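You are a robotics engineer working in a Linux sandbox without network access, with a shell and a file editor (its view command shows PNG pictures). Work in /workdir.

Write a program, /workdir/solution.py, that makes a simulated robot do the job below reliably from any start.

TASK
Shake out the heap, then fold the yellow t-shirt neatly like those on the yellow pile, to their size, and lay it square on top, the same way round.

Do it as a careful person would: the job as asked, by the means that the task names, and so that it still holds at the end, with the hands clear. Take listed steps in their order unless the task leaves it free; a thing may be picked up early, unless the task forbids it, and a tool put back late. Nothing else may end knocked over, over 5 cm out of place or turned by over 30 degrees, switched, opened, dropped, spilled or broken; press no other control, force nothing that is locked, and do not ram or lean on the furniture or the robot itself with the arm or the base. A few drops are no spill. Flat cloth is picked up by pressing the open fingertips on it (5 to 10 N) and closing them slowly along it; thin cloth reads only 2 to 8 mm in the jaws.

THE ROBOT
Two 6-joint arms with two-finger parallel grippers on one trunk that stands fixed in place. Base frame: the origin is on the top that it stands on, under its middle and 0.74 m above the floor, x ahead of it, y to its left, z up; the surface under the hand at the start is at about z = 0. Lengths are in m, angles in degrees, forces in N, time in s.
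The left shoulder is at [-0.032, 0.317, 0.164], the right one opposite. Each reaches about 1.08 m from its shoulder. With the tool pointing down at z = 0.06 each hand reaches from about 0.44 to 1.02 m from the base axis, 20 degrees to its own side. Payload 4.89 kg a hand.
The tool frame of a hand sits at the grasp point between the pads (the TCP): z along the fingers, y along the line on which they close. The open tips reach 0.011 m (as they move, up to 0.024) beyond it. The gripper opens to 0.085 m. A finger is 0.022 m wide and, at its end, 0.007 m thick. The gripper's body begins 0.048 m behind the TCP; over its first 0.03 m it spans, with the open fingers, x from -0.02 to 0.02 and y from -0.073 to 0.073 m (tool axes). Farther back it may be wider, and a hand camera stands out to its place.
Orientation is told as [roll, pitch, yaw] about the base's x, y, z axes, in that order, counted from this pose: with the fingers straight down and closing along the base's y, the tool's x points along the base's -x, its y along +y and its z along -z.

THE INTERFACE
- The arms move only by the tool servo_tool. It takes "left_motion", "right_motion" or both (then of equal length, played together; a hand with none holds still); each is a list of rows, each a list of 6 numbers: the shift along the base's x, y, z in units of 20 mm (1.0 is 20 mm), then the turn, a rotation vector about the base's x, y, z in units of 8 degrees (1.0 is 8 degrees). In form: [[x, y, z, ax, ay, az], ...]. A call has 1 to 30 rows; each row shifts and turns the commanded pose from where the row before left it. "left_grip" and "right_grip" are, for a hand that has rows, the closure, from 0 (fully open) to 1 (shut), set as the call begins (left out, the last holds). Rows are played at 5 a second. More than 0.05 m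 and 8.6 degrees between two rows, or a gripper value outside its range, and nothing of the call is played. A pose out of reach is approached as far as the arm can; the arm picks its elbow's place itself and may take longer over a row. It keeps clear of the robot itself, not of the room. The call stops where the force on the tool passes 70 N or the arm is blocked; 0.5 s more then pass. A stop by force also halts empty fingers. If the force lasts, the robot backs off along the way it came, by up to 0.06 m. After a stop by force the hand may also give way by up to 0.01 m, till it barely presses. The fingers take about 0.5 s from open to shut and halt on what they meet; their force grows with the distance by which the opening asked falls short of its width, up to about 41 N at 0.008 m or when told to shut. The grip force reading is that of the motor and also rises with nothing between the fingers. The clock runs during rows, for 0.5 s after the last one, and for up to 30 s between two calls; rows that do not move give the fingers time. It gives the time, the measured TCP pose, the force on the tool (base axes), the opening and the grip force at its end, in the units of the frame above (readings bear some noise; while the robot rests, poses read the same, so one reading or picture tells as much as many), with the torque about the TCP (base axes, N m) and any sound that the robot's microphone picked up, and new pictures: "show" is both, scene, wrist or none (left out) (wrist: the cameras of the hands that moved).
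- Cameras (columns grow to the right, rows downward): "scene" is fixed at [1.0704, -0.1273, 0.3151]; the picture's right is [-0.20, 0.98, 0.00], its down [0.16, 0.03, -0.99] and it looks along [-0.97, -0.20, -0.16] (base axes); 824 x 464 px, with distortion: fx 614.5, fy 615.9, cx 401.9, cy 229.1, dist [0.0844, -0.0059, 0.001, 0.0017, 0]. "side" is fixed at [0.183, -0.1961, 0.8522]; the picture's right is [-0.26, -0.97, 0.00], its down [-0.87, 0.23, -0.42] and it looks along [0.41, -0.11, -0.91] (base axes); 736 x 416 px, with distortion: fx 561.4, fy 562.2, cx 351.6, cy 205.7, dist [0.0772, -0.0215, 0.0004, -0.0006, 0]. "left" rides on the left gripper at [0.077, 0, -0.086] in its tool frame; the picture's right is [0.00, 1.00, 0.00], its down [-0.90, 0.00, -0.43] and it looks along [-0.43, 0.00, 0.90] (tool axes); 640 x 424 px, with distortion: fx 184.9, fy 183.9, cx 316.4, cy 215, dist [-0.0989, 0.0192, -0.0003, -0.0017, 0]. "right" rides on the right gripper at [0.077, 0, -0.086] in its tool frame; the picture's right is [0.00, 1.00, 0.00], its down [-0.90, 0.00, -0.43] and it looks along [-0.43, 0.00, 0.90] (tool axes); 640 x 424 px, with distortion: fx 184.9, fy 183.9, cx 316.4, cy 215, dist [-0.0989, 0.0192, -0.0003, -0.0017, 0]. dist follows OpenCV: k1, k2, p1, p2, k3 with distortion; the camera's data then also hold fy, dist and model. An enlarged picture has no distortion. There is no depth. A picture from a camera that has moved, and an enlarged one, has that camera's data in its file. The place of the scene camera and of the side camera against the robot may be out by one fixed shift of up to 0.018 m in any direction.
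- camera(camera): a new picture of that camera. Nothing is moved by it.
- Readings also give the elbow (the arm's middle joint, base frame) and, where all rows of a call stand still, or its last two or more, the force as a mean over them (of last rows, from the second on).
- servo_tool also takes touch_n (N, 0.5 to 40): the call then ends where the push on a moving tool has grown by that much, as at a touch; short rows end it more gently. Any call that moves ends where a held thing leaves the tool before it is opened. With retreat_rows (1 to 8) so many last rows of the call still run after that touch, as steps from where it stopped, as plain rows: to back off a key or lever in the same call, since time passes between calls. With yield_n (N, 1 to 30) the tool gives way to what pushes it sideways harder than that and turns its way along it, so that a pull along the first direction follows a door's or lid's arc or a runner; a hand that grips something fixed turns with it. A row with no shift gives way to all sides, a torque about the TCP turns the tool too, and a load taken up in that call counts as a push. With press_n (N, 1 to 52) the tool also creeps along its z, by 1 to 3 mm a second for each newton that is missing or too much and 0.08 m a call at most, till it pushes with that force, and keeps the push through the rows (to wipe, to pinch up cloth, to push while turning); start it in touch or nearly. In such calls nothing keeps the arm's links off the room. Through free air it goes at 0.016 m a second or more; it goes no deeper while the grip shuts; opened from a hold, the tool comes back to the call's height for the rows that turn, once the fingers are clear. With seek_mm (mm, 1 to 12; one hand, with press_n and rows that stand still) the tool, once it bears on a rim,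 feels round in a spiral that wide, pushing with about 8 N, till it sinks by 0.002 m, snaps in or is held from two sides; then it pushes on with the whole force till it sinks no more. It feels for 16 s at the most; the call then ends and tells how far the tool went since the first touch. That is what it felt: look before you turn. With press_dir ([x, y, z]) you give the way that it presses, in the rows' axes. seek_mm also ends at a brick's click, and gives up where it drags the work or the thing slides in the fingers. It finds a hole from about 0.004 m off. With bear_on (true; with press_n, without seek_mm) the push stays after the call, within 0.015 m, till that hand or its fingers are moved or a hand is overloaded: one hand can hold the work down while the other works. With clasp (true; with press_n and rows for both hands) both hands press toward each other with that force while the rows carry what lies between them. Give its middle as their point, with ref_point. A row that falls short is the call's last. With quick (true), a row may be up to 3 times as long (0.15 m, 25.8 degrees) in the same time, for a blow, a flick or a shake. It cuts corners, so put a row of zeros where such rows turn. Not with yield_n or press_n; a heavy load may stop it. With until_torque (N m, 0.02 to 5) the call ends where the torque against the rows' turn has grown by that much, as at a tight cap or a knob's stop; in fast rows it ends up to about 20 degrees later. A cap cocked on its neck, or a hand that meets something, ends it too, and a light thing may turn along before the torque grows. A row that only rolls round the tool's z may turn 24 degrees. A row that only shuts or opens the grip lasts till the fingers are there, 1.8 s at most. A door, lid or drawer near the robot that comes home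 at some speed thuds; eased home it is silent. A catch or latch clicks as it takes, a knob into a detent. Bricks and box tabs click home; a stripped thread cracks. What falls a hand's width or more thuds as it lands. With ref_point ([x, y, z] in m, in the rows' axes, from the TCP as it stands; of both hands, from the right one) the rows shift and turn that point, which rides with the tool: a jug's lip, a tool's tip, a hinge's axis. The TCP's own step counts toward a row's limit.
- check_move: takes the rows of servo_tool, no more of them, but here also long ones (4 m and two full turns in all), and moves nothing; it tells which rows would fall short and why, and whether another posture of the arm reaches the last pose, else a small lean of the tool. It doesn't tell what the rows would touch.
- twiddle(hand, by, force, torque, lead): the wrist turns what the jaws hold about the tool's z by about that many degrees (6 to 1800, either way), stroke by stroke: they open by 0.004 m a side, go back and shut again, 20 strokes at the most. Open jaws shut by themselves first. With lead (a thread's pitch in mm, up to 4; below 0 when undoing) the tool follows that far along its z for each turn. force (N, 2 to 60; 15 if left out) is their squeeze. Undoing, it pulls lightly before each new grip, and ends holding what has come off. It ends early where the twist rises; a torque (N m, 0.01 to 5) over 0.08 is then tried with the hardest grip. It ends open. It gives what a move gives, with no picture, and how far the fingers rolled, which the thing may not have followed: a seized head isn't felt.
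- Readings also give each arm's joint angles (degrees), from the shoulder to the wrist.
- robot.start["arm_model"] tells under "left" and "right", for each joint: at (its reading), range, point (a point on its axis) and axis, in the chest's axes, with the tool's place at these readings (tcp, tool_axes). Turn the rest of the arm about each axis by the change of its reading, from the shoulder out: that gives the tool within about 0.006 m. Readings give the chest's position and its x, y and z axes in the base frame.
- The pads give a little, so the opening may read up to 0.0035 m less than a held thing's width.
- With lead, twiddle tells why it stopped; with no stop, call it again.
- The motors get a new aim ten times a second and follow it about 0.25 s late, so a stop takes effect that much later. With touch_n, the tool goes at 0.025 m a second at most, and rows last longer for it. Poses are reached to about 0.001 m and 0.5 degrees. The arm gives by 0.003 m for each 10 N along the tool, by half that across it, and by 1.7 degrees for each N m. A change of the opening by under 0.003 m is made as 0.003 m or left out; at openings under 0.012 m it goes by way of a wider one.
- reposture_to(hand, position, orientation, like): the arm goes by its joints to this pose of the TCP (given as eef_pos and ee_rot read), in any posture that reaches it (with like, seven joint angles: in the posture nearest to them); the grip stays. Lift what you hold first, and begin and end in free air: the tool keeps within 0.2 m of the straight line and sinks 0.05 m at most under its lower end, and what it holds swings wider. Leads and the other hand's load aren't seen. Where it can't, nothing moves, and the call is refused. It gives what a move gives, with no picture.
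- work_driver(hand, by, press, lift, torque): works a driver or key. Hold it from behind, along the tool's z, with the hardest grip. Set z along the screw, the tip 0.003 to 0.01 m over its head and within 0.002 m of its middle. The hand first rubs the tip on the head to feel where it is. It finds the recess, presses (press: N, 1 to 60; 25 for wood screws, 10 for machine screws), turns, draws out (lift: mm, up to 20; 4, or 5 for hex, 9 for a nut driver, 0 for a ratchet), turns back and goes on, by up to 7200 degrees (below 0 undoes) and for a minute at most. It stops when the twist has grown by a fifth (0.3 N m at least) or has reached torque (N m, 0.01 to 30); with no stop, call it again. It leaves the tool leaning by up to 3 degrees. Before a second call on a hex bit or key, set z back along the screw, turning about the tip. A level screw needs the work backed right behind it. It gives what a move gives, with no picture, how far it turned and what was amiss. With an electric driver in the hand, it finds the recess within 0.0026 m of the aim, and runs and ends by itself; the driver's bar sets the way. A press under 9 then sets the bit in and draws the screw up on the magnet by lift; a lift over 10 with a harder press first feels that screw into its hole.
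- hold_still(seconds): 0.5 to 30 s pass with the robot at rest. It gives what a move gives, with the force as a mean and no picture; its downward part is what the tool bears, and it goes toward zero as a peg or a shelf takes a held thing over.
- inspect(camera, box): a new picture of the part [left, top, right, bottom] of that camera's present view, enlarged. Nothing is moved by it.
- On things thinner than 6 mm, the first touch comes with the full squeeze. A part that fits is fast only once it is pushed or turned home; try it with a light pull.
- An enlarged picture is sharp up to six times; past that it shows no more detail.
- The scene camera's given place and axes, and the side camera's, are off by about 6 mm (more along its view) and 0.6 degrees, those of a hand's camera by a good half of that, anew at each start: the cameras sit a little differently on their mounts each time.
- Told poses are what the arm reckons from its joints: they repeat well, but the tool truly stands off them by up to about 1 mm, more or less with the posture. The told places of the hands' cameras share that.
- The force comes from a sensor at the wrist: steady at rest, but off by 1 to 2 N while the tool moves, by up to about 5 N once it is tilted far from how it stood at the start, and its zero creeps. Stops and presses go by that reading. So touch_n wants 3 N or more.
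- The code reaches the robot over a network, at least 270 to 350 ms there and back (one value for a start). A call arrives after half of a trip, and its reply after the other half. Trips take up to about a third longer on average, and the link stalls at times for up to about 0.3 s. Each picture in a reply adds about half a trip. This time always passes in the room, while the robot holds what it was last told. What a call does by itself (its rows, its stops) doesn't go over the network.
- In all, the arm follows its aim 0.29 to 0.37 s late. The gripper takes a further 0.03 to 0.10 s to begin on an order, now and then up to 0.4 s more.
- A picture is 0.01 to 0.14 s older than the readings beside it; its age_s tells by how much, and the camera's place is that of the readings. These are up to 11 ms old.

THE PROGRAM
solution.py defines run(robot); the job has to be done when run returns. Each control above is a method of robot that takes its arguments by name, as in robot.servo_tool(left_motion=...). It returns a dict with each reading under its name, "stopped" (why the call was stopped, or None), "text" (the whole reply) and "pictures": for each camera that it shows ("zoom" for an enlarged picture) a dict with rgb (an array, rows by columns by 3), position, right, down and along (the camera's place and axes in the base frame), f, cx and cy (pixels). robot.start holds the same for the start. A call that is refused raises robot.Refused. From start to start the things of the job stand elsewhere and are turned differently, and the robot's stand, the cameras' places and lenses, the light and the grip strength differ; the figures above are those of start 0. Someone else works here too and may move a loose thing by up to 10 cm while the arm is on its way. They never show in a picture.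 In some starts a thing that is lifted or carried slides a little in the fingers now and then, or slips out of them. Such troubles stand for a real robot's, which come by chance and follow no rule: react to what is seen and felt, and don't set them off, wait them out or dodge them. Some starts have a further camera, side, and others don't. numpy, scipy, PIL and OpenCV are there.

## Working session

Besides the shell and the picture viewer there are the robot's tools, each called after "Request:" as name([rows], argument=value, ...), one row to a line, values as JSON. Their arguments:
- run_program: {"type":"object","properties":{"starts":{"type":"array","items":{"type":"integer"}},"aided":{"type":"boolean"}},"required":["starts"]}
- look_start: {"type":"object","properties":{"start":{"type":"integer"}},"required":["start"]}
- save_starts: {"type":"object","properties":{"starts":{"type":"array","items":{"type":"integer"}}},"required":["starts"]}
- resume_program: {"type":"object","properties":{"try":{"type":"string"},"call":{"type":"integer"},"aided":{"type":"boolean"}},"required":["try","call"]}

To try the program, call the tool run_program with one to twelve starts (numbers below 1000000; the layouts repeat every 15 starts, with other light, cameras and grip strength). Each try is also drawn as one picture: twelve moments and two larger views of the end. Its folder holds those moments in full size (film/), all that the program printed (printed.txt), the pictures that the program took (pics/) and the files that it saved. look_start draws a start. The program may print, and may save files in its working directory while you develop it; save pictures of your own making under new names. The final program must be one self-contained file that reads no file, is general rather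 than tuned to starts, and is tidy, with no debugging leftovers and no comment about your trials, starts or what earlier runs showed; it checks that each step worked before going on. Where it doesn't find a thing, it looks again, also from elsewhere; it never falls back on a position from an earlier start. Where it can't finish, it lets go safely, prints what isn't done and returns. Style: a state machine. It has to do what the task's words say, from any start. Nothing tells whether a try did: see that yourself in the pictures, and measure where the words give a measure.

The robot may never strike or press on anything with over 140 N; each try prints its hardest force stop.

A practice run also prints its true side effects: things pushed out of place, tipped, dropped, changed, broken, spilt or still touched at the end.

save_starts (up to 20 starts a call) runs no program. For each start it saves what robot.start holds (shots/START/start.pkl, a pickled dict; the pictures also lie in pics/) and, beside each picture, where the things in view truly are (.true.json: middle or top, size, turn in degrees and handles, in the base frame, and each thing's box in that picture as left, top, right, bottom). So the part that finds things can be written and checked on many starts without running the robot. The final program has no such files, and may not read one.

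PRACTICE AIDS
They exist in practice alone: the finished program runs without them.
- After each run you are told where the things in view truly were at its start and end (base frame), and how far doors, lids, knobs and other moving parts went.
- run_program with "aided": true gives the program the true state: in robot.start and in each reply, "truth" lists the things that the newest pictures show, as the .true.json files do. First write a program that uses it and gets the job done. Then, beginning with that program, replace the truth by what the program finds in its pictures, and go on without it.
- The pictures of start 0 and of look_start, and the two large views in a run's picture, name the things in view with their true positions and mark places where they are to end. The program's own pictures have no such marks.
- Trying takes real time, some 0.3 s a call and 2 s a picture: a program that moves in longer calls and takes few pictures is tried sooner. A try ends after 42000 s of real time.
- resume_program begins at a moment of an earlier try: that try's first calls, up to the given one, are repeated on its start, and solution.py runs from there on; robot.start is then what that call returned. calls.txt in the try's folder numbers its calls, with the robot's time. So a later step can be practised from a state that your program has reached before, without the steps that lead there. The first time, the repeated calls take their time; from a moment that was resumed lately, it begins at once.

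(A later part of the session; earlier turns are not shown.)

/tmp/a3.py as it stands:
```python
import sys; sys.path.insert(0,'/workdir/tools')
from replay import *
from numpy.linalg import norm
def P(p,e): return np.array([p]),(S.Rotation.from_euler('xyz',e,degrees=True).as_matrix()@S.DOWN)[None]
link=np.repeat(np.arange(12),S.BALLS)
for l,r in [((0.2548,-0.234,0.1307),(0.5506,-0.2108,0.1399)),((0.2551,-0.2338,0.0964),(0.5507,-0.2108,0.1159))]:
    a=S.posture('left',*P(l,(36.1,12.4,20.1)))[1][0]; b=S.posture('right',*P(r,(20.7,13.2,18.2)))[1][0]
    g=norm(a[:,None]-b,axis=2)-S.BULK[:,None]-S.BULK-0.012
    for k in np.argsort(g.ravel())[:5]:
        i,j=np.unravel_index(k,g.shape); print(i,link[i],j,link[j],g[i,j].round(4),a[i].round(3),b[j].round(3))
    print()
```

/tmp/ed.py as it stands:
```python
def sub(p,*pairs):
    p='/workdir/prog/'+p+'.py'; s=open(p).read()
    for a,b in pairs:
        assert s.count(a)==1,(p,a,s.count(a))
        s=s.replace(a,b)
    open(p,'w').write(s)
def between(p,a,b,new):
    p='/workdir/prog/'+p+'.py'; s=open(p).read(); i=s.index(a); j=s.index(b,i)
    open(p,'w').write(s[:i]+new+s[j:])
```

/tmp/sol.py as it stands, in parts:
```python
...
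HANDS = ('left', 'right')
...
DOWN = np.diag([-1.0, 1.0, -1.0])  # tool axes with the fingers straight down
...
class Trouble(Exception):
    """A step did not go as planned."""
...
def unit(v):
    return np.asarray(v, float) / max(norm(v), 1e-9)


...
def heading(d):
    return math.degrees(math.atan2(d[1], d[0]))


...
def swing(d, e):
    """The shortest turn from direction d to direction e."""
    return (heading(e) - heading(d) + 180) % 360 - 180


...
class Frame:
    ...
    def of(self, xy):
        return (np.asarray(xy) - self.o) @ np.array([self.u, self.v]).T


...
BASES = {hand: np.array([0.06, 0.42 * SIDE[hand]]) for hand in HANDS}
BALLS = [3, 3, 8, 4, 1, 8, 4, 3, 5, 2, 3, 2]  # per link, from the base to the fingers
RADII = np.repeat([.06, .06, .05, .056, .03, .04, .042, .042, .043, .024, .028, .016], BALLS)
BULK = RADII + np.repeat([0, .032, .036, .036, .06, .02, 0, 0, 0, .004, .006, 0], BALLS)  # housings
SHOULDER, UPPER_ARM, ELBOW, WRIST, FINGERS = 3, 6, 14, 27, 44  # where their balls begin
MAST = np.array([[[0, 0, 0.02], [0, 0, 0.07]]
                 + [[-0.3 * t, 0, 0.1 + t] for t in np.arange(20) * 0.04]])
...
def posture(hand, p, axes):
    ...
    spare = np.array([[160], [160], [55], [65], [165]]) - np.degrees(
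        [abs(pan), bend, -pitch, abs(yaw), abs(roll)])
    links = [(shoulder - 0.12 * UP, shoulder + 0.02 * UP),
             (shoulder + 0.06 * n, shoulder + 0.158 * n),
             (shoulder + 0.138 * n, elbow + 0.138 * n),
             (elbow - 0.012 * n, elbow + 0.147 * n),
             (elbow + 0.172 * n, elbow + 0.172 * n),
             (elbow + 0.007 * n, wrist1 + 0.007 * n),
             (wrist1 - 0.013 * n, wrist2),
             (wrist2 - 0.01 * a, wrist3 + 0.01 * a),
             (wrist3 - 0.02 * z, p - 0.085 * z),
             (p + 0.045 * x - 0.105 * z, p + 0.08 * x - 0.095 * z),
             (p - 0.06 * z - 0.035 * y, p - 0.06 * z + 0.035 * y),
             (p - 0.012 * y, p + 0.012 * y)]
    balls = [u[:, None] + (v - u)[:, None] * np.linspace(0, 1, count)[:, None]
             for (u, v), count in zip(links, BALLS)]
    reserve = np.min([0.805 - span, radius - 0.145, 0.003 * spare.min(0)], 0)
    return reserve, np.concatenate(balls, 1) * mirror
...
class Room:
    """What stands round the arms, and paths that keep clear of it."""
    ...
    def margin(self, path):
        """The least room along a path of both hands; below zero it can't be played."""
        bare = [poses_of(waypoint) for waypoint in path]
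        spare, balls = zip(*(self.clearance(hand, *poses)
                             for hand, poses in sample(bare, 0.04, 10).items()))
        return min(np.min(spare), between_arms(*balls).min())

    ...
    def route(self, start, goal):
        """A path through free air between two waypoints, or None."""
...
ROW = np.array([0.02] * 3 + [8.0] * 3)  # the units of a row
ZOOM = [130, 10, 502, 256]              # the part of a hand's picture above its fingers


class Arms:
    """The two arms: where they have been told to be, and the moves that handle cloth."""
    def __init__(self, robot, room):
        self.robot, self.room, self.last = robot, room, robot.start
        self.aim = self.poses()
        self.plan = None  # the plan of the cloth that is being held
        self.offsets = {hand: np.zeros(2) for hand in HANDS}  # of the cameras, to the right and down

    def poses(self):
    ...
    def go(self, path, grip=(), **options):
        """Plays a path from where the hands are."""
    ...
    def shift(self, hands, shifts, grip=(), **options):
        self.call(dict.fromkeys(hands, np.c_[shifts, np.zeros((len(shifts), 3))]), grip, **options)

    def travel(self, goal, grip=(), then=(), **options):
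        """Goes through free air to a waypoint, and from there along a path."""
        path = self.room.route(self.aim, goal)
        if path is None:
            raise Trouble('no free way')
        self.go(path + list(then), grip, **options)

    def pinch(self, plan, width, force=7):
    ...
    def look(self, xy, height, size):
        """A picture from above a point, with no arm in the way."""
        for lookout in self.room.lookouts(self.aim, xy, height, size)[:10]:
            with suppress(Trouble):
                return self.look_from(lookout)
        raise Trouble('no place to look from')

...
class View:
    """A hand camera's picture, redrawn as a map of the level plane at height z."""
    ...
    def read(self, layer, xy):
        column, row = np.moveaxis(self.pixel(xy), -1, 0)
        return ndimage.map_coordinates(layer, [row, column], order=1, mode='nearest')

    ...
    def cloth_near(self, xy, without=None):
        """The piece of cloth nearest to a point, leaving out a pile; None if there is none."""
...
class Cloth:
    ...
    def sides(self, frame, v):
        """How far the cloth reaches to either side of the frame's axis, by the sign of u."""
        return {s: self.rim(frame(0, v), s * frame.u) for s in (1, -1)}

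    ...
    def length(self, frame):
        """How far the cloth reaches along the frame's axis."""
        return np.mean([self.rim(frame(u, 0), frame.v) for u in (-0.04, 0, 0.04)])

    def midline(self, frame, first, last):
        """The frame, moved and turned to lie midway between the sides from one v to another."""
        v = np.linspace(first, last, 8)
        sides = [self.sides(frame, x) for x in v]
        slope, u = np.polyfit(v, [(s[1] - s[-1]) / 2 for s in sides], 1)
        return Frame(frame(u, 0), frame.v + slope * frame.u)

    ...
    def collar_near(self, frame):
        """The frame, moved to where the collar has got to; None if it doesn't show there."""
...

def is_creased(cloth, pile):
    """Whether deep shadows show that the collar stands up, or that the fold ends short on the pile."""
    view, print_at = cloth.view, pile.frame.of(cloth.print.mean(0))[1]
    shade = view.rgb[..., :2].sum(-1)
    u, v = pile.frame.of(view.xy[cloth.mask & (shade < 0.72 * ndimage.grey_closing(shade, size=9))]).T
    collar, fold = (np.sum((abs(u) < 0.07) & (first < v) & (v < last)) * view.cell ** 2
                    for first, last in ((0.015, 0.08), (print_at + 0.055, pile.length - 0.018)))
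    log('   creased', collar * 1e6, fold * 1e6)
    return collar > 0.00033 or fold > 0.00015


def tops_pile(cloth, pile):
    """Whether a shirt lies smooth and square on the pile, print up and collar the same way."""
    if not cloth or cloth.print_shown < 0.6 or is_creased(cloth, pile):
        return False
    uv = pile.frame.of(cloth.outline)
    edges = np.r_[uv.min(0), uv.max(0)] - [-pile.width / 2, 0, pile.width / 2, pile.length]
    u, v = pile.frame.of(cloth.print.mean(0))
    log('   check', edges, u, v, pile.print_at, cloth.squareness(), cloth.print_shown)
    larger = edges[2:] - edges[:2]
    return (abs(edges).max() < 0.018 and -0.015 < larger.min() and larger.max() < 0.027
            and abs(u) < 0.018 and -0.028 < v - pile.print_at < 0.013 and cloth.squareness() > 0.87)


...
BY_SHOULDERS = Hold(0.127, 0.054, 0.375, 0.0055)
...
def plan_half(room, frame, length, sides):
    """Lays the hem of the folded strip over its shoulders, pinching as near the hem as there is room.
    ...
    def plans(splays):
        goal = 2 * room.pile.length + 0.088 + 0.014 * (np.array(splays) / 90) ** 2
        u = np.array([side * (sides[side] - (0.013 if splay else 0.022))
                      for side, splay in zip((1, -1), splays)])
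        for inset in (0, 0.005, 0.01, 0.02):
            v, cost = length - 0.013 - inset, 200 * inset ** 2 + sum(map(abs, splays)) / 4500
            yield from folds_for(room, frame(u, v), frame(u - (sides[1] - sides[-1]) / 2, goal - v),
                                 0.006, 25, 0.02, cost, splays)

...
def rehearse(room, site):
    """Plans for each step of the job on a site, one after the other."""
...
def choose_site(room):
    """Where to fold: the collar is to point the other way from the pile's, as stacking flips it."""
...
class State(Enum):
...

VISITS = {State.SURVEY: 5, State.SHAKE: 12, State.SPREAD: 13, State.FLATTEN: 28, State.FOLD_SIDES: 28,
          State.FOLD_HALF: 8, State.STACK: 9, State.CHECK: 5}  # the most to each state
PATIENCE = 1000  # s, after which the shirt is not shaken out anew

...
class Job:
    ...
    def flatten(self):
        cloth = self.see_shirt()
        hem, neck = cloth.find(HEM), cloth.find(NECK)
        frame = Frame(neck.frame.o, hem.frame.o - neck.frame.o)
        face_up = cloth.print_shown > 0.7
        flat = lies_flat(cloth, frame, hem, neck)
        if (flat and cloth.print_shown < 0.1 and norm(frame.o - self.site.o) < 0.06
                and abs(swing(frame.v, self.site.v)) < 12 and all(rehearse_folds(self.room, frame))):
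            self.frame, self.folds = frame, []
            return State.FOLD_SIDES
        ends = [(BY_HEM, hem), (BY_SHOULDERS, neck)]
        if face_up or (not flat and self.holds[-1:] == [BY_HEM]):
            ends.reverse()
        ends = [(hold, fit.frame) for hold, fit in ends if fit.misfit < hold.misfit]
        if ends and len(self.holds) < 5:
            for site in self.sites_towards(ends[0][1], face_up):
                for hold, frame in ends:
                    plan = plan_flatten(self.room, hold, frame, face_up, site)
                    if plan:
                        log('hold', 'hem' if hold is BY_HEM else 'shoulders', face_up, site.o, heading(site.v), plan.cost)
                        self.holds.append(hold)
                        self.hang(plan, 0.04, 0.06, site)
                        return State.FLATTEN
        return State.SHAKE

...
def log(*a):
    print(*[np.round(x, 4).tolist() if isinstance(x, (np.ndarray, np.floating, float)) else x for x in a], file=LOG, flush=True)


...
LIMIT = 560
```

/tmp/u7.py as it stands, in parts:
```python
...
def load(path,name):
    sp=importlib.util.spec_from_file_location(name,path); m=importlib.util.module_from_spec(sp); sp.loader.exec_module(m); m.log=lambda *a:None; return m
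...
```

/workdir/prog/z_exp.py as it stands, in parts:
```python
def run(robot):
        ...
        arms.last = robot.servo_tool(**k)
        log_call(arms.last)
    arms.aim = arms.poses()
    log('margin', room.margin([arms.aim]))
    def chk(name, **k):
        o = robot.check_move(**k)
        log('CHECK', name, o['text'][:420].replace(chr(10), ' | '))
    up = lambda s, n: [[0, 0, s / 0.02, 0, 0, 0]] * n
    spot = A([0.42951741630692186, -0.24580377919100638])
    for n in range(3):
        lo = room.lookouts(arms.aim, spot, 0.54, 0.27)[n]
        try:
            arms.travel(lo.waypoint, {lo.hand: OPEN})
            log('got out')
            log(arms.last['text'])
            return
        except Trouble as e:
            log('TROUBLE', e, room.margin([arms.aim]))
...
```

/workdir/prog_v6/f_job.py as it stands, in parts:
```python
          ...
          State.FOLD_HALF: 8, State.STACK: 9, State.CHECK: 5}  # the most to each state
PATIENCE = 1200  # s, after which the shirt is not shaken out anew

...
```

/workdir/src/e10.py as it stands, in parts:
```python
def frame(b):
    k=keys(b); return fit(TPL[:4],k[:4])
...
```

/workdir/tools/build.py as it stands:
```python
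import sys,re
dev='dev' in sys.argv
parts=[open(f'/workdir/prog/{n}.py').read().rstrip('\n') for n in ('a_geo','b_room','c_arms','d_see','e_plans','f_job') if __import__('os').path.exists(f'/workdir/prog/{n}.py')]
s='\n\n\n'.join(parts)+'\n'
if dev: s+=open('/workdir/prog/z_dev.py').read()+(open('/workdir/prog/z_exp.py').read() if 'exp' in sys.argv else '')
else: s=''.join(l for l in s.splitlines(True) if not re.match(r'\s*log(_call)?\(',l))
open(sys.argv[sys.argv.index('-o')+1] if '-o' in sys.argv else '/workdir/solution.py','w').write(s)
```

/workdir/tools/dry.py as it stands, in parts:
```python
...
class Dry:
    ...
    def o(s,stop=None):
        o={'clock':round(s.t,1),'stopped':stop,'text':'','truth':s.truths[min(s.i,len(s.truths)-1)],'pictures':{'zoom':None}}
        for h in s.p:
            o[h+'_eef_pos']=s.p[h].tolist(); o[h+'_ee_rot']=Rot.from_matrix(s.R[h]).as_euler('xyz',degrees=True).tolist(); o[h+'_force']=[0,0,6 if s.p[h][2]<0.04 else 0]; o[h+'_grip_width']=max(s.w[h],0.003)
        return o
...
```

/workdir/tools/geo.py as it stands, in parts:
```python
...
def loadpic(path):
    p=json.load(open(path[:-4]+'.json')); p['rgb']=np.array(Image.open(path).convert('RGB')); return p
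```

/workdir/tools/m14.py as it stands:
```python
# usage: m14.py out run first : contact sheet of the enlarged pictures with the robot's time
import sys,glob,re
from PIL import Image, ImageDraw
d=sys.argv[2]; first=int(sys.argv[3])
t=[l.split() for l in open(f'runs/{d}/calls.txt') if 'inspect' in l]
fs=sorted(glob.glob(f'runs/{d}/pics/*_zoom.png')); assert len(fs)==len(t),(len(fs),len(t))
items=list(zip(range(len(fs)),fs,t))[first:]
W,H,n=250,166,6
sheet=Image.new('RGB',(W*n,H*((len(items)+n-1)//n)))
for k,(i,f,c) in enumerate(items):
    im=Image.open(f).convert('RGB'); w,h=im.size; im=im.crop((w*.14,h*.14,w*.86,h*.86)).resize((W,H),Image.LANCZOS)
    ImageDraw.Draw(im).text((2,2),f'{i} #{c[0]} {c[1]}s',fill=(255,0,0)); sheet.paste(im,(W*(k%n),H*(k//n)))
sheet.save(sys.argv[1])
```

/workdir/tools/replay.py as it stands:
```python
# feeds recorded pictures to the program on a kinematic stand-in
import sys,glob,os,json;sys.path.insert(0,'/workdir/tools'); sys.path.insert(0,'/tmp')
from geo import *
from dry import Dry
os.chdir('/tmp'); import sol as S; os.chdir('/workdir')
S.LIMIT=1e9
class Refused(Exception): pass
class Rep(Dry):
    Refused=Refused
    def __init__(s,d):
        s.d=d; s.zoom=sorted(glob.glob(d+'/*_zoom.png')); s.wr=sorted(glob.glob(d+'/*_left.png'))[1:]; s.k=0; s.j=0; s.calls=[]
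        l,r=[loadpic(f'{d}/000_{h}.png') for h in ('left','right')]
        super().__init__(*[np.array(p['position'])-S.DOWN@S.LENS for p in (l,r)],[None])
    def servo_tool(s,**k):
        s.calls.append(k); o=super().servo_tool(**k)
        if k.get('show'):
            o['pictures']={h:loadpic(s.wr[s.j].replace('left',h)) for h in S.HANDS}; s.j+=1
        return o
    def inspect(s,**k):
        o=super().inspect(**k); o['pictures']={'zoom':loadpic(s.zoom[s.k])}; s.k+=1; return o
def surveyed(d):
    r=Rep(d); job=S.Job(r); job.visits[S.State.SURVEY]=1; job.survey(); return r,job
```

View /workdir/view/z1.png

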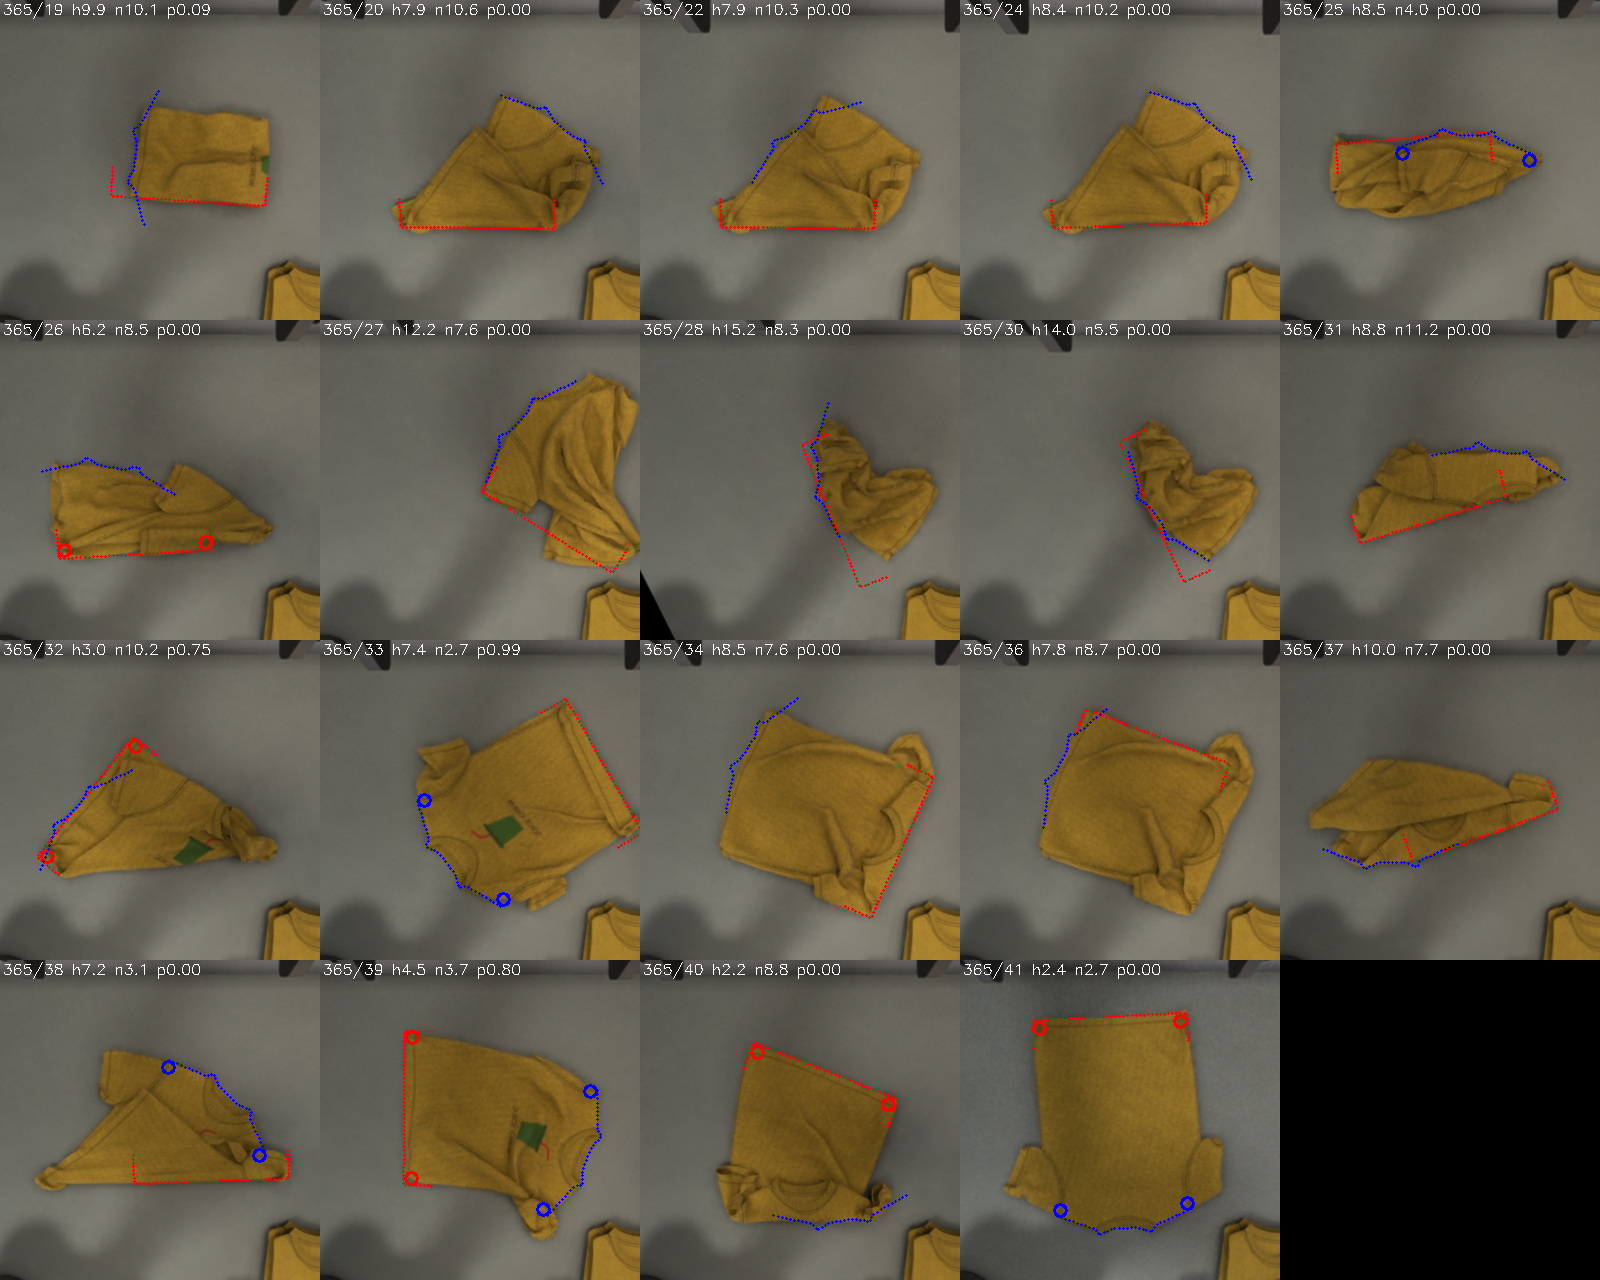

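```bash
cd /workdir; rm -rf prog_v8; cp -r prog prog_v8; cp /tmp/sol.py /tmp/sol_old.py; python - <<'EOF'
exec(open('/tmp/ed.py').read())
sub('c_arms',
("""ZOOM = [130, 10, 502, 256]              # the part of a hand's picture above its fingers
""","""ZOOM = [130, 10, 502, 256]              # the part of a hand's picture above its fingers
NUDGES = [0.04 * unit((x, y, z)) for z in (1, 0) for x in (0, 1, -1) for y in (0, 1, -1) if x or y or z]
"""),
("""        self.plan = None  # the plan of the cloth that is being held
""","""        self.plan = None      # the plan of the cloth that is being held
        self.cramped = False  # whether the last way through free air was cut short
"""),
("""    def travel(self, goal, grip=(), then=(), **options):
        \"\"\"Goes through free air to a waypoint, and from there along a path.\"\"\"
        path = self.room.route(self.aim, goal)
        if path is None:
            raise Trouble('no free way')
        self.go(path + list(then), grip, **options)
""","""    def make_room(self, hand):
        \"\"\"Moves one hand a little, to where the arms have more room.\"\"\"
        p, axes = self.aim[hand]
        rooms = [min(self.room.margin([{**self.aim, hand: (p + step, axes)}]), 0.05) for step in NUDGES]
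        for k in np.argsort(np.negative(rooms), kind='stable')[:5]:
            with suppress(Trouble):
                return self.shift([hand], [NUDGES[k]])

    def travel(self, goal, grip=(), then=(), **options):
        \"\"\"Goes through free air to a waypoint, and from there along a path.\"\"\"
        for hand in HANDS if self.cramped else ():
            self.make_room(hand)
        self.cramped = True
        path = self.room.route(self.aim, goal)
        if path is None:
            raise Trouble('no free way')
        self.go(path + list(then), grip, **options)
        self.cramped = False
"""))
sub('b_room',
("""BALLS = [3, 3, 8, 4, 1, 8, 4, 3, 5, 2, 3, 2]  # per link, from the base to the fingers
RADII = np.repeat([.06, .06, .05, .056, .03, .04, .042, .042, .043, .024, .028, .016], BALLS)
BULK = RADII + np.repeat([0, .032, .036, .036, .06, .02, 0, 0, 0, .004, .006, 0], BALLS)  # housings
SHOULDER, UPPER_ARM, ELBOW, WRIST, FINGERS = 3, 6, 14, 27, 44  # where their balls begin
""","""BALLS = [3, 3, 8, 4, 1, 8, 1, 4, 3, 5, 2, 3, 2]  # per link, from the base to the fingers
RADII = np.repeat([.06, .06, .05, .056, .03, .04, .04, .042, .042, .043, .024, .028, .016], BALLS)
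BULK = RADII + np.repeat([0, .032, .036, .036, .06, .02, .018, 0, 0, 0, .004, .006, 0], BALLS)  # housings
SHOULDER, UPPER_ARM, ELBOW, WRIST, FINGERS = 3, 6, 14, 28, 45  # where their balls begin
"""),
("""             (wrist1 - 0.013 * n, wrist2),
""","""             (wrist1 - 0.013 * n, wrist1 - 0.013 * n),
             (wrist1 - 0.013 * n, wrist2),
"""))
sub('e_plans',("200 * inset ** 2 + sum","4 * inset + sum"))
EOF
python tools/build.py dev -o /tmp/sol.py; python /tmp/a3.py 2>&1 | sed 's/arange(12)/arange(13)/' | head; cat > /tmp/b4.py <<'EOF'
import sys,time; sys.path.insert(0,'/workdir/tools')
from replay import *
import pickle
R=pickle.load(open('keep/rooms.pkl','rb'))
for s in map(int,sys.argv[1:]):
    pile,off,edges,site=R[s]
    room=S.Room(); room.pile,room.edges=pile,edges; t=time.time()
    new=S.choose_site(room)
    print(s,'old',site.o.round(3),round(S.heading(site.v)),'new',new.o.round(3),round(S.heading(new.v)),[p and round(p.cost,3) for p in S.rehearse(room,new)],f'{time.time()-t:.0f}s',flush=True)
EOF
(python /tmp/b4.py 360 361 362 363 364 365 > /tmp/o1 2>&1 &  python /tmp/b4.py 375 367 369 371 373 374 > /tmp/o2 2>&1; wait); cat /tmp/o1 /tmp/o2
```

```text
Traceback (most recent call last):
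  File "/tmp/a3.py", line 5, in <module>
    link=np.repeat(np.arange(13),S.BALLS)
ValueError: operands could not be broadcast together with shape (12,) (13,)
360 old [ 0.66  -0.215] -168 new [ 0.66  -0.215] -168 [np.float64(0.101), np.float64(0.011), np.float64(0.022), np.float64(0.005), np.float64(0.01), np.float64(0.027)] 128s
361 old [0.245 0.008] 0 new [0.245 0.008] 0 [np.float64(0.05), np.float64(0.0), np.float64(0.0), np.float64(0.002), np.float64(0.0), np.float64(0.025)] 17s
362 old [0.226 0.042] -6 new [0.226 0.042] -6 [np.float64(0.025), np.float64(0.0), np.float64(0.0), np.float64(0.002), np.float64(0.0), np.float64(0.122)] 71s
363 old [0.235 0.053] 2 new [0.227 0.1  ] -8 [np.float64(0.026), np.float64(0.0), np.float64(0.0), np.float64(0.002), np.float64(0.0), np.float64(0.029)] 19s
364 old [0.235 0.08 ] 0 new [0.235 0.08 ] 0 [np.float64(0.041), np.float64(0.0), np.float64(0.0), np.float64(0.002), np.float64(0.0), np.float64(0.017)] 15s
365 old [0.225 0.088] 3 new [0.225 0.088] 3 [np.float64(0.026), np.float64(0.0), np.float64(0.0), np.float64(0.002), np.float64(0.0), np.float64(0.026)] 14s
375 old [ 0.65  -0.204] -168 new [ 0.65  -0.204] -168 [np.float64(0.127), np.float64(0.011), np.float64(0.013), np.float64(0.005), np.float64(0.046), np.float64(0.031)] 180s
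367 old [0.135 0.069] -3 new [0.135 0.069] -3 [np.float64(0.041), np.float64(0.001), np.float64(0.0), np.float64(0.003), np.float64(0.0), np.float64(0.072)] 53s
369 old [0.225 0.079] -2 new [0.217 0.022] 8 [np.float64(0.025), np.float64(0.0), np.float64(0.0), np.float64(0.002), np.float64(0.0), np.float64(0.031)] 18s
371 old [0.227 0.003] 7 new [0.235 0.041] -3 [np.float64(0.041), np.float64(0.0), np.float64(0.0), np.float64(0.003), np.float64(0.0), np.float64(0.04)] 30s
373 old [0.226 0.053] 5 new [0.226 0.053] 5 [np.float64(0.045), np.float64(0.0), np.float64(0.0), np.float64(0.002), np.float64(0.0), np.float64(0.018)] 13s
374 old [0.235 0.04 ] 0 new [0.235 0.04 ] 0 [np.float64(0.041), np.float64(0.0), np.float64(0.0), np.float64(0.002), np.float64(0.0), np.float64(0.02)] 14s
```

```bash
cd /workdir; sed -i 's/arange(12)/arange(len(S.BALLS))/' /tmp/a3.py; python /tmp/a3.py | head -3; cat > /tmp/b5.py <<'EOF'
import sys,time; sys.path.insert(0,'/workdir/tools')
from replay import *
import pickle
os.chdir('/tmp'); import sol_old as O; os.chdir('/workdir')
R=pickle.load(open('keep/rooms.pkl','rb'))
s=int(sys.argv[1]); pile,off,edges,site=R[s]
for M in (O,S):
    room=M.Room(); room.pile,room.edges=pile,edges
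    print(s,M.__name__,[p and round(float(p.cost),3) for p in M.rehearse(room,site)],flush=True)
    for k in {360:[34],375:[26]}[s]:
        p=loadpic(sorted(glob.glob(f'keep/{s}/*_zoom.png'))[k]); c=S.View(p,site(0,.2),0.004).cloth_near(site(0,.2),without=pile)
        f=c.collar_near(site); L=c.length(f); f=c.midline(f,0.06,L-0.03); sides=c.sides(f,L-0.03)
        plan=M.plan_half(room,f,L,sides)
        def lean(w,h):
            z=-w[h][1][:,2]; return np.degrees(np.arctan2([z[:2]@f.v,z[:2]@f.u],z[2])).round().astype(int).tolist()
        def tip(w,h): return (f.of((w[h][0]+S.TIP*w[h][1][:,2])[:2])*1000).round().astype(int).tolist()
        P=plan.path; print('  L',round(L,3),'hem',f(0,L).round(3),'cost',round(plan.cost,3),'margin',round(room.margin(P),3))
        for h in S.HANDS: print('      ',h,'yaw',round(S.swing(f.v,P[0][h][1][:2,1])),[(tip(w,h),lean(w,h)) for w in (P[0],P[len(P)//2],P[-2],P[-1])])
EOF
(python /tmp/b5.py 360 > /tmp/o1 2>&1 &  python /tmp/b5.py 375 > /tmp/o2 2>&1; wait); cat /tmp/o1 /tmp/o2
```

```text
27 6 32 8 0.0 [ 0.432 -0.212  0.383] [ 0.522 -0.278  0.396]
27 6 31 7 0.0074 [ 0.432 -0.212  0.383] [ 0.532 -0.278  0.392]
26 5 32 8 0.0076 [ 0.415 -0.222  0.383] [ 0.522 -0.278  0.396]
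360 sol_old [0.086, 0.004, 0.022, 0.005, 0.01, 0.027]
  L 0.437 hem [ 0.244 -0.29 ] cost 0.07 margin 0.014
       left yaw 134 [([82, 424], [0, 0]), ([81, 272], [-7, 0]), ([79, 158], [-20, 0]), ([79, 120], [-25, 0])]
       right yaw -91 [([-76, 424], [-30, 0]), ([-78, 277], [-22, 0]), ([-79, 167], [-35, 0]), ([-79, 130], [-40, 0])]
360 sol [0.101, 0.011, 0.022, 0.005, 0.01, 0.027]
  L 0.437 hem [ 0.244 -0.29 ] cost 0.07 margin 0.014
       left yaw 134 [([82, 424], [0, 0]), ([81, 272], [-7, 0]), ([79, 158], [-20, 0]), ([79, 120], [-25, 0])]
       right yaw -91 [([-76, 424], [-30, 0]), ([-78, 277], [-22, 0]), ([-79, 167], [-35, 0]), ([-79, 130], [-40, 0])]
375 sol_old [0.127, 0.003, 0.012, 0.005, 0.046, 0.031]
  L 0.432 hem [ 0.234 -0.285] cost 0.116 margin 0.014
       left yaw 135 [([74, 419], [0, 0]), ([74, 264], [-7, 0]), ([73, 128], [-22, 0]), ([73, 109], [-25, 0])]
       right yaw -90 [([-72, 419], [-45, 0]), ([-73, 269], [-52, 0]), ([-73, 138], [-67, 0]), ([-73, 119], [-70, -1])]
375 sol [0.127, 0.011, 0.013, 0.005, 0.046, 0.031]
  L 0.432 hem [ 0.234 -0.285] cost 0.116 margin 0.014
       left yaw 135 [([74, 419], [0, 0]), ([74, 264], [-7, 0]), ([73, 128], [-22, 0]), ([73, 109], [-25, 0])]
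       right yaw -90 [([-72, 419], [-45, 0]), ([-73, 269], [-52, 0]), ([-73, 138], [-67, 0]), ([-73, 119], [-70, -1])]
```

```bash
cd /workdir; python - <<'EOF'
exec(open('/tmp/ed.py').read())
between('d_see','def is_creased','def tops_pile','''def is_creased(cloth, pile):
    """Whether deep shadows show a collar or shoulder rolled up, or the fold ending short on the pile."""
    view, print_at = cloth.view, pile.frame.of(cloth.print.mean(0))[1]
    shade = view.rgb[..., :2].sum(-1)
    dark = (cloth.depth > 0.002) & (shade < 0.72 * ndimage.grey_closing(shade, size=9))
    u, v = pile.frame.of(view.xy[dark]).T
    shoulders = np.sum(v < 0.08)
    fold = np.sum((abs(u) < 0.07) & (print_at + 0.055 < v) & (v < pile.length - 0.018))
    log('   creased', shoulders * 4, fold * 4)
    return max(shoulders, fold) * view.cell ** 2 > 0.00016


''')
sub('f_job',
("        face_up = cloth.print_shown > 0.7\n","        face_up = cloth.print_shown > (0.2 if neck.misfit < BY_SHOULDERS.misfit else 0.7)\n"),
("        if ends and len(self.holds) < 5:\n","        if ends and len(self.holds) < (7 if hem.misfit < 0.0045 else 5):\n"),
("PATIENCE = 1000","PATIENCE = 1200"),
("""VISITS = {State.SURVEY: 5, State.SHAKE: 12, State.SPREAD: 13, State.FLATTEN: 28, State.FOLD_SIDES: 28,""",
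 """VISITS = {State.SURVEY: 5, State.SHAKE: 15, State.SPREAD: 16, State.FLATTEN: 34, State.FOLD_SIDES: 28,"""))
EOF
python tools/build.py dev -o /tmp/sol.py; cat > /tmp/b6.py <<'EOF'
import sys; sys.path.insert(0,'/workdir/tools')
from replay import *
import pickle
R=pickle.load(open('keep/rooms.pkl','rb')); S.LOG=sys.stdout
for s,(pile,off,edges,site) in R.items():
    fs=sorted(glob.glob(f'keep/{s}/*_zoom.png'))
    for k in ([-3] if s!=375 else [])+{361:[17],365:[17],375:[29]}.get(s,[]):
        c=S.View(loadpic(fs[k]),pile.middle,pile.top+0.018,0.3).cloth_near(pile.middle)
        print(s,k,end=' '); print('   ->',S.tops_pile(c,pile))
# the escape
edges,pile,before,calls,aim,spot=pickle.load(open('/tmp/a1.pkl','rb'))
r=Rep('keep/375'); room=S.Room(); room.edges,room.pile=edges,pile
aim={'left':(np.array([0.2548,-0.234,0.1307]),aim['left'][1]),'right':(np.array([0.5506,-0.2108,0.1399]),aim['right'][1])}
for h in S.HANDS: r.p[h]=aim[h][0].copy(); r.R[h]=aim[h][1]@S.DOWN.T
r.start=r.o(); arms=S.Arms(r,room); arms.cramped=True
print(room.margin([arms.aim]))
for h in S.HANDS: arms.make_room(h); print(room.margin([arms.aim]))
arms.cramped=False; arms.look(spot,0.54,0.27)
EOF
python /tmp/b6.py
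```

```text
360 -3    creased 32 0
   check [-0.0144, -0.0127, -0.0085, -0.0023] -0.0068 0.1359 0.1537 0.918 1.2317
   -> True
361 -3    creased 0 0
   check [-0.0176, 0.0027, 0.0014, 0.0112] -0.0174 0.1345 0.1459 0.9056 1.2183
   -> True
361 17    creased 0 0
   check [-0.0073, 0.0044, 0.0749, 0.0222] -0.0071 0.1463 0.1459 0.745 1.0217
   -> False
362 -3    creased 4 0
   check [-0.0015, 0.0009, 0.0115, 0.0019] 0.0036 0.1376 0.1449 0.9288 1.0817
   -> True
363 -3    creased 320 0
   -> False
364 -3    creased 0 0
   check [-0.01, 0.009, 0.006, -0.001] -0.0004 0.1417 0.1423 0.9311 1.0583
   -> True
365 -3    creased 0 0
   check [-0.0045, 0.0064, 0.0063, 0.0016] -0.0104 0.1416 0.1437 0.9353 1.0833
   -> True
365 17    creased 0 0
   check [-0.0159, 0.0027, 0.0086, 0.0085] -0.0197 0.1427 0.1437 0.9377 1.115
   -> False
367 -3    creased 0 4
   check [-0.0034, -0.0062, 0.0018, -0.0029] 0.0034 0.1297 0.1447 0.9315 1.1033
   -> True
369 -3    creased 0 8
   check [-0.0108, -0.0074, 0.0069, 0.0018] -0.004 0.1294 0.1457 0.9314 1.1333
   -> True
371 -3    creased 0 0
   check [-0.0115, 0.0107, 0.0051, 0.0151] -0.0092 0.1537 0.1439 0.914 1.06
   -> True
373 -3    creased 0 0
   check [-0.016, 0.0, 0.0052, 0.0116] -0.0018 0.1274 0.1442 0.9154 1.13
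   -> True
374 -3    creased 0 0
   check [-0.012, -0.0, 0.012, 0.004] -0.0002 0.1405 0.1438 0.9368 1.0267
   -> True
375 29    creased 52 0
   check [0.0008, -0.0123, 0.0073, -0.0098] 0.0136 0.111 0.1487 0.8788 1.0833
   -> False
0.001080278537675925
#1 t=1.3  l=[0.255,-0.194,0.131] [36,12,20] w=0.085 F=[0,0,0] r=[0.551,-0.211,0.14] [21,13,18] w=0.085 F=[0,0,0]
0.009841421277540657
#2 t=2.6  l=[0.255,-0.194,0.131] [36,12,20] w=0.085 F=[0,0,0] r=[0.522,-0.211,0.168] [21,13,18] w=0.085 F=[0,0,0]
0.02040433838822998
#3 t=5.5  l=[0.42,0.1,0.28] [0,0,0] w=0.085 F=[0,0,0] r=[0.525,-0.246,0.439] [0,13,0] w=0.085 F=[0,0,0]
#4 inspect
```

```bash
cd /workdir; python - <<'EOF'
s=open('prog/z_exp.py').read()
i=s.index("    def chk(name"); j=s.index("    spot = A(")
k=s.index("    for n in range(3):")
s=s[:i]+s[j:k]+"""    p = arms.look(spot, 0.54, 0.27)
    log('got out', p['position'])
"""
open('prog/z_exp.py','w').write(s)
EOF
python tools/build.py dev exp
```

```text
(no output)
```

Request:
run_program(starts=[375], aided=true)

```text
start 375: the program ran to its end; ended at 17 s after 7 calls; force stops 0; side effects: none; picture: runs/033_start375/film.png
truly, at the start (base frame, m): yellow t-shirt middle [0.493, -0.418, 0.032], its own corners (two of the hem, then the upper outer ends) [[0.456, -0.348, 0.002], [0.493, -0.41, 0.001], [0.424, -0.504, 0.001], [0.54, -0.336, 0.001]], the middle of its top edge [0.507, -0.504, 0.005], 21% lying open
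truly, at the end (base frame, m): yellow t-shirt middle [0.493, -0.418, 0.032], its own corners (two of the hem, then the upper outer ends) [[0.456, -0.348, 0.002], [0.493, -0.41, 0.001], [0.424, -0.504, 0.001], [0.54, -0.336, 0.001]], the middle of its top edge [0.507, -0.504, 0.005], 21% lying open; folded yellow t-shirt middle [0.188, 0.1, 0.031], turned 132.0 degrees; folded yellow t-shirt middle [0.181, 0.093, 0.01], turned 129.0 degrees
```

```bash
cd /workdir; python tools/build.py; cut -c1-260 runs/033_start375/log.txt
```

```text
#1 t=2.4  l=[0.48,-0.032,0.31] [0,0,0] w=0.0851 F=[0,0,0] r=[0.48,-0.394,0.274] [0,0,0] w=0.0851 F=[0,0,0]
#2 t=5.6  l=[0.419,0.1,0.28] [0,0,0] w=0.0851 F=[0,0,0] r=[0.491,-0.165,0.448] [-11,6,-2] w=0.0851 F=[0,0,0]
#3 t=8.9  l=[0.222,-0.148,0.023] [0,0,11] w=0.0347 F=[0,0,0] r=[0.508,-0.072,0.023] [0,0,11] w=0.0356 F=[0,0,0]
#4 t=11.8  l=[0.243,-0.218,0.034] [36,12,20] w=0.0344 F=[1,-1,4] r=[0.54,-0.202,0.035] [21,13,18] w=0.0356 F=[0,1,1]
#5 t=13.5  l=[0.255,-0.234,0.084] [36,12,20] w=0.0316 F=[0,-1,0] r=[0.551,-0.211,0.092] [21,13,18] w=0.0325 F=[0,1,1]
margin 0.001
#6 t=16.3  l=[0.42,0.102,0.279] [0,0,0] w=0.0316 F=[0,0,0] r=[0.524,-0.246,0.439] [0,13,0] w=0.0851 F=[0,0,0]
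#7 inspect
got out [0.4691, -0.2472, 0.5394]
```

```bash
cd /workdir; python tools/build.py; awk 'length>105' solution.py; grep -n "log(\|log_call" solution.py; python -m pyflakes solution.py 2>&1 | head; python -c "import solution"; diff prog_v7/solution_031.py solution.py; cp solution.py prog_v7/solution_034.py
```

```text
BULK = RADII + np.repeat([0, .032, .036, .036, .06, .02, .018, 0, 0, 0, .004, .006, 0], BALLS)  # housings
755:        shade = np.log(view.rgb[..., :2].sum(-1) + 10)
901:        slopes = np.gradient(cv2.GaussianBlur(np.log(view.rgb.sum(-1) + 30), (0, 0), 1.5))
python3.13: No module named pyflakes
128,131c128,131
< BALLS = [3, 3, 8, 4, 1, 8, 4, 3, 5, 2, 3, 2]  # per link, from the base to the fingers
< RADII = np.repeat([.06, .06, .05, .056, .03, .04, .042, .042, .043, .024, .028, .016], BALLS)
< BULK = RADII + np.repeat([0, .032, .036, .036, .06, .02, 0, 0, 0, .004, .006, 0], BALLS)  # housings
< SHOULDER, UPPER_ARM, ELBOW, WRIST, FINGERS = 3, 6, 14, 27, 44  # where their balls begin
---
> BALLS = [3, 3, 8, 4, 1, 8, 1, 4, 3, 5, 2, 3, 2]  # per link, from the base to the fingers
> RADII = np.repeat([.06, .06, .05, .056, .03, .04, .04, .042, .042, .043, .024, .028, .016], BALLS)
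> BULK = RADII + np.repeat([0, .032, .036, .036, .06, .02, .018, 0, 0, 0, .004, .006, 0], BALLS)  # housings
> SHOULDER, UPPER_ARM, ELBOW, WRIST, FINGERS = 3, 6, 14, 28, 45  # where their balls begin
187a188
>              (wrist1 - 0.013 * n, wrist1 - 0.013 * n),
463a465
> NUDGES = [0.04 * unit((x, y, z)) for z in (1, 0) for x in (0, 1, -1) for y in (0, 1, -1) if x or y or z]
472c474,475
<         self.plan = None  # the plan of the cloth that is being held
---
>         self.plan = None      # the plan of the cloth that is being held
>         self.cramped = False  # whether the last way through free air was cut short
524a528,535
>     def make_room(self, hand):
>         """Moves one hand a little, to where the arms have more room."""
>         p, axes = self.aim[hand]
>         rooms = [min(self.room.margin([{**self.aim, hand: (p + step, axes)}]), 0.05) for step in NUDGES]
>         for k in np.argsort(np.negative(rooms), kind='stable')[:5]:
>             with suppress(Trouble):
>                 return self.shift([hand], [NUDGES[k]])
> 
526a538,540
>         for hand in HANDS if self.cramped else ():
>             self.make_room(hand)
>         self.cramped = True
530a545
>         self.cramped = False
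1013c1028
<     """Whether deep shadows show that the collar stands up, or that the fold ends short on the pile."""
---
>     """Whether deep shadows show a collar or shoulder rolled up, or the fold ending short on the pile."""
1016,1019c1031,1035
<     u, v = pile.frame.of(view.xy[cloth.mask & (shade < 0.72 * ndimage.grey_closing(shade, size=9))]).T
<     collar, fold = (np.sum((abs(u) < 0.07) & (first < v) & (v < last)) * view.cell ** 2
<                     for first, last in ((0.015, 0.08), (print_at + 0.055, pile.length - 0.018)))
<     return collar > 0.00033 or fold > 0.00015
---
>     dark = (cloth.depth > 0.002) & (shade < 0.72 * ndimage.grey_closing(shade, size=9))
>     u, v = pile.frame.of(view.xy[dark]).T
>     shoulders = np.sum(v < 0.08)
>     fold = np.sum((abs(u) < 0.07) & (print_at + 0.055 < v) & (v < pile.length - 0.018))
>     return max(shoulders, fold) * view.cell ** 2 > 0.00016
1162c1178
<             v, cost = length - 0.013 - inset, 200 * inset ** 2 + sum(map(abs, splays)) / 4500
---
>             v, cost = length - 0.013 - inset, 4 * inset + sum(map(abs, splays)) / 4500
1292c1308
< VISITS = {State.SURVEY: 5, State.SHAKE: 12, State.SPREAD: 13, State.FLATTEN: 28, State.FOLD_SIDES: 28,
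---
> VISITS = {State.SURVEY: 5, State.SHAKE: 15, State.SPREAD: 16, State.FLATTEN: 34, State.FOLD_SIDES: 28,
1294c1310
< PATIENCE = 1000  # s, after which the shirt is not shaken out anew
---
> PATIENCE = 1200  # s, after which the shirt is not shaken out anew
1485c1501
<         face_up = cloth.print_shown > 0.7
---
>         face_up = cloth.print_shown > (0.2 if neck.misfit < BY_SHOULDERS.misfit else 0.7)
1495c1511
<         if ends and len(self.holds) < 5:
---
>         if ends and len(self.holds) < (7 if hem.misfit < 0.0045 else 5):
```

```bash
cd /workdir; ls runs | tail -3; python - <<'EOF'
exec(open('/tmp/ed.py').read())
s=open('/workdir/prog/b_room.py').read()
if 'HOUSINGS' not in s:
    sub('b_room',("""BULK = RADII + np.repeat([0, .032, .036, .036, .06, .02, .018, 0, 0, 0, .004, .006, 0], BALLS)  # housings
""","""HOUSINGS = [0, .032, .036, .036, .06, .02, .018, 0, 0, 0, .004, .006, 0]  # how far they stand out
BULK = RADII + np.repeat(HOUSINGS, BALLS)
"""))
EOF
python tools/build.py; python tools/build.py dev -o /tmp/sol.py; awk 'length>105' solution.py; python -c "import solution"; cp solution.py prog_v7/solution_034.py; grep -c "log_call\|LIMIT\|truth" solution.py; tail -5 solution.py
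```

```text
031_start375
032_start375
033_start375
0
        return State.DONE


def run(robot):
    Job(robot).run()
```

Request:
run_program(starts=[400,401])

```text
start 400: the program ran to its end; ended at 251 s after 93 calls; force stops 0; side effects: none; picture: runs/034_start400/film.png
truly, at the start (base frame, m): yellow t-shirt middle [0.375, 0.391, 0.032], its own corners (two of the hem, then the upper outer ends) [[0.36, 0.313, 0.001], [0.37, 0.385, 0.001], [0.483, 0.415, 0.001], [0.287, 0.357, 0.001]], the middle of its top edge [0.418, 0.467, 0.005], 21% lying open
truly, at the end (base frame, m): yellow t-shirt middle [0.136, -0.18, 0.055], its own corners (two of the hem, then the upper outer ends) [[0.223, -0.156, 0.051], [0.22, -0.237, 0.053], [0.153, -0.247, 0.055], [0.161, -0.183, 0.046]], the middle of its top edge [0.238, -0.21, 0.043], 28% lying open; folded yellow t-shirt middle [0.152, -0.183, 0.031], turned -97.0 degrees; folded yellow t-shirt middle [0.162, -0.187, 0.01], turned -100.0 degrees
The shirt is folded and lies on the pile.

start 401: the program ran to its end; ended at 566 s after 195 calls; force stops 0; side effects: none; picture: runs/034_start401/film.png
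truly, at the start (base frame, m): yellow t-shirt middle [0.379, 0.36, 0.032], its own corners (two of the hem, then the upper outer ends) [[0.352, 0.286, 0.001], [0.373, 0.356, 0.001], [0.489, 0.367, 0.001], [0.286, 0.34, 0.001]], the middle of its top edge [0.433, 0.429, 0.005], 21% lying open
truly, at the end (base frame, m): yellow t-shirt middle [0.129, -0.193, 0.057], its own corners (two of the hem, then the upper outer ends) [[0.196, -0.136, 0.048], [0.217, -0.203, 0.056], [0.165, -0.237, 0.051], [0.156, -0.145, 0.064]], the middle of its top edge [0.232, -0.182, 0.043], 26% lying open; folded yellow t-shirt middle [0.143, -0.185, 0.031], turned -84.0 degrees; folded yellow t-shirt middle [0.155, -0.176, 0.01], turned -86.0 degrees
STACK: not all layers came up
The shirt is folded and lies on the pile.
```

```bash
cd /workdir; for s in 400 401; do mkdir -p keep/$s; cp -n runs/034_start$s/pics/* keep/$s/; done; K="-3 -2 -1" N=6 python tools/m13.py view/z1.png 034_start400 034_start401; python tools/m14.py view/z2.png 034_start401 9
```

```text
400 past true pile edges, cm (side, collar, side, fold) [ 0.5 -0.2  0.5  0.6] size [20.  23.3] fill 0.88
401 past true pile edges, cm (side, collar, side, fold) [ 0.9 -1.2 -0.2  0.4] size [19.6 22.1] fill 0.94
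```

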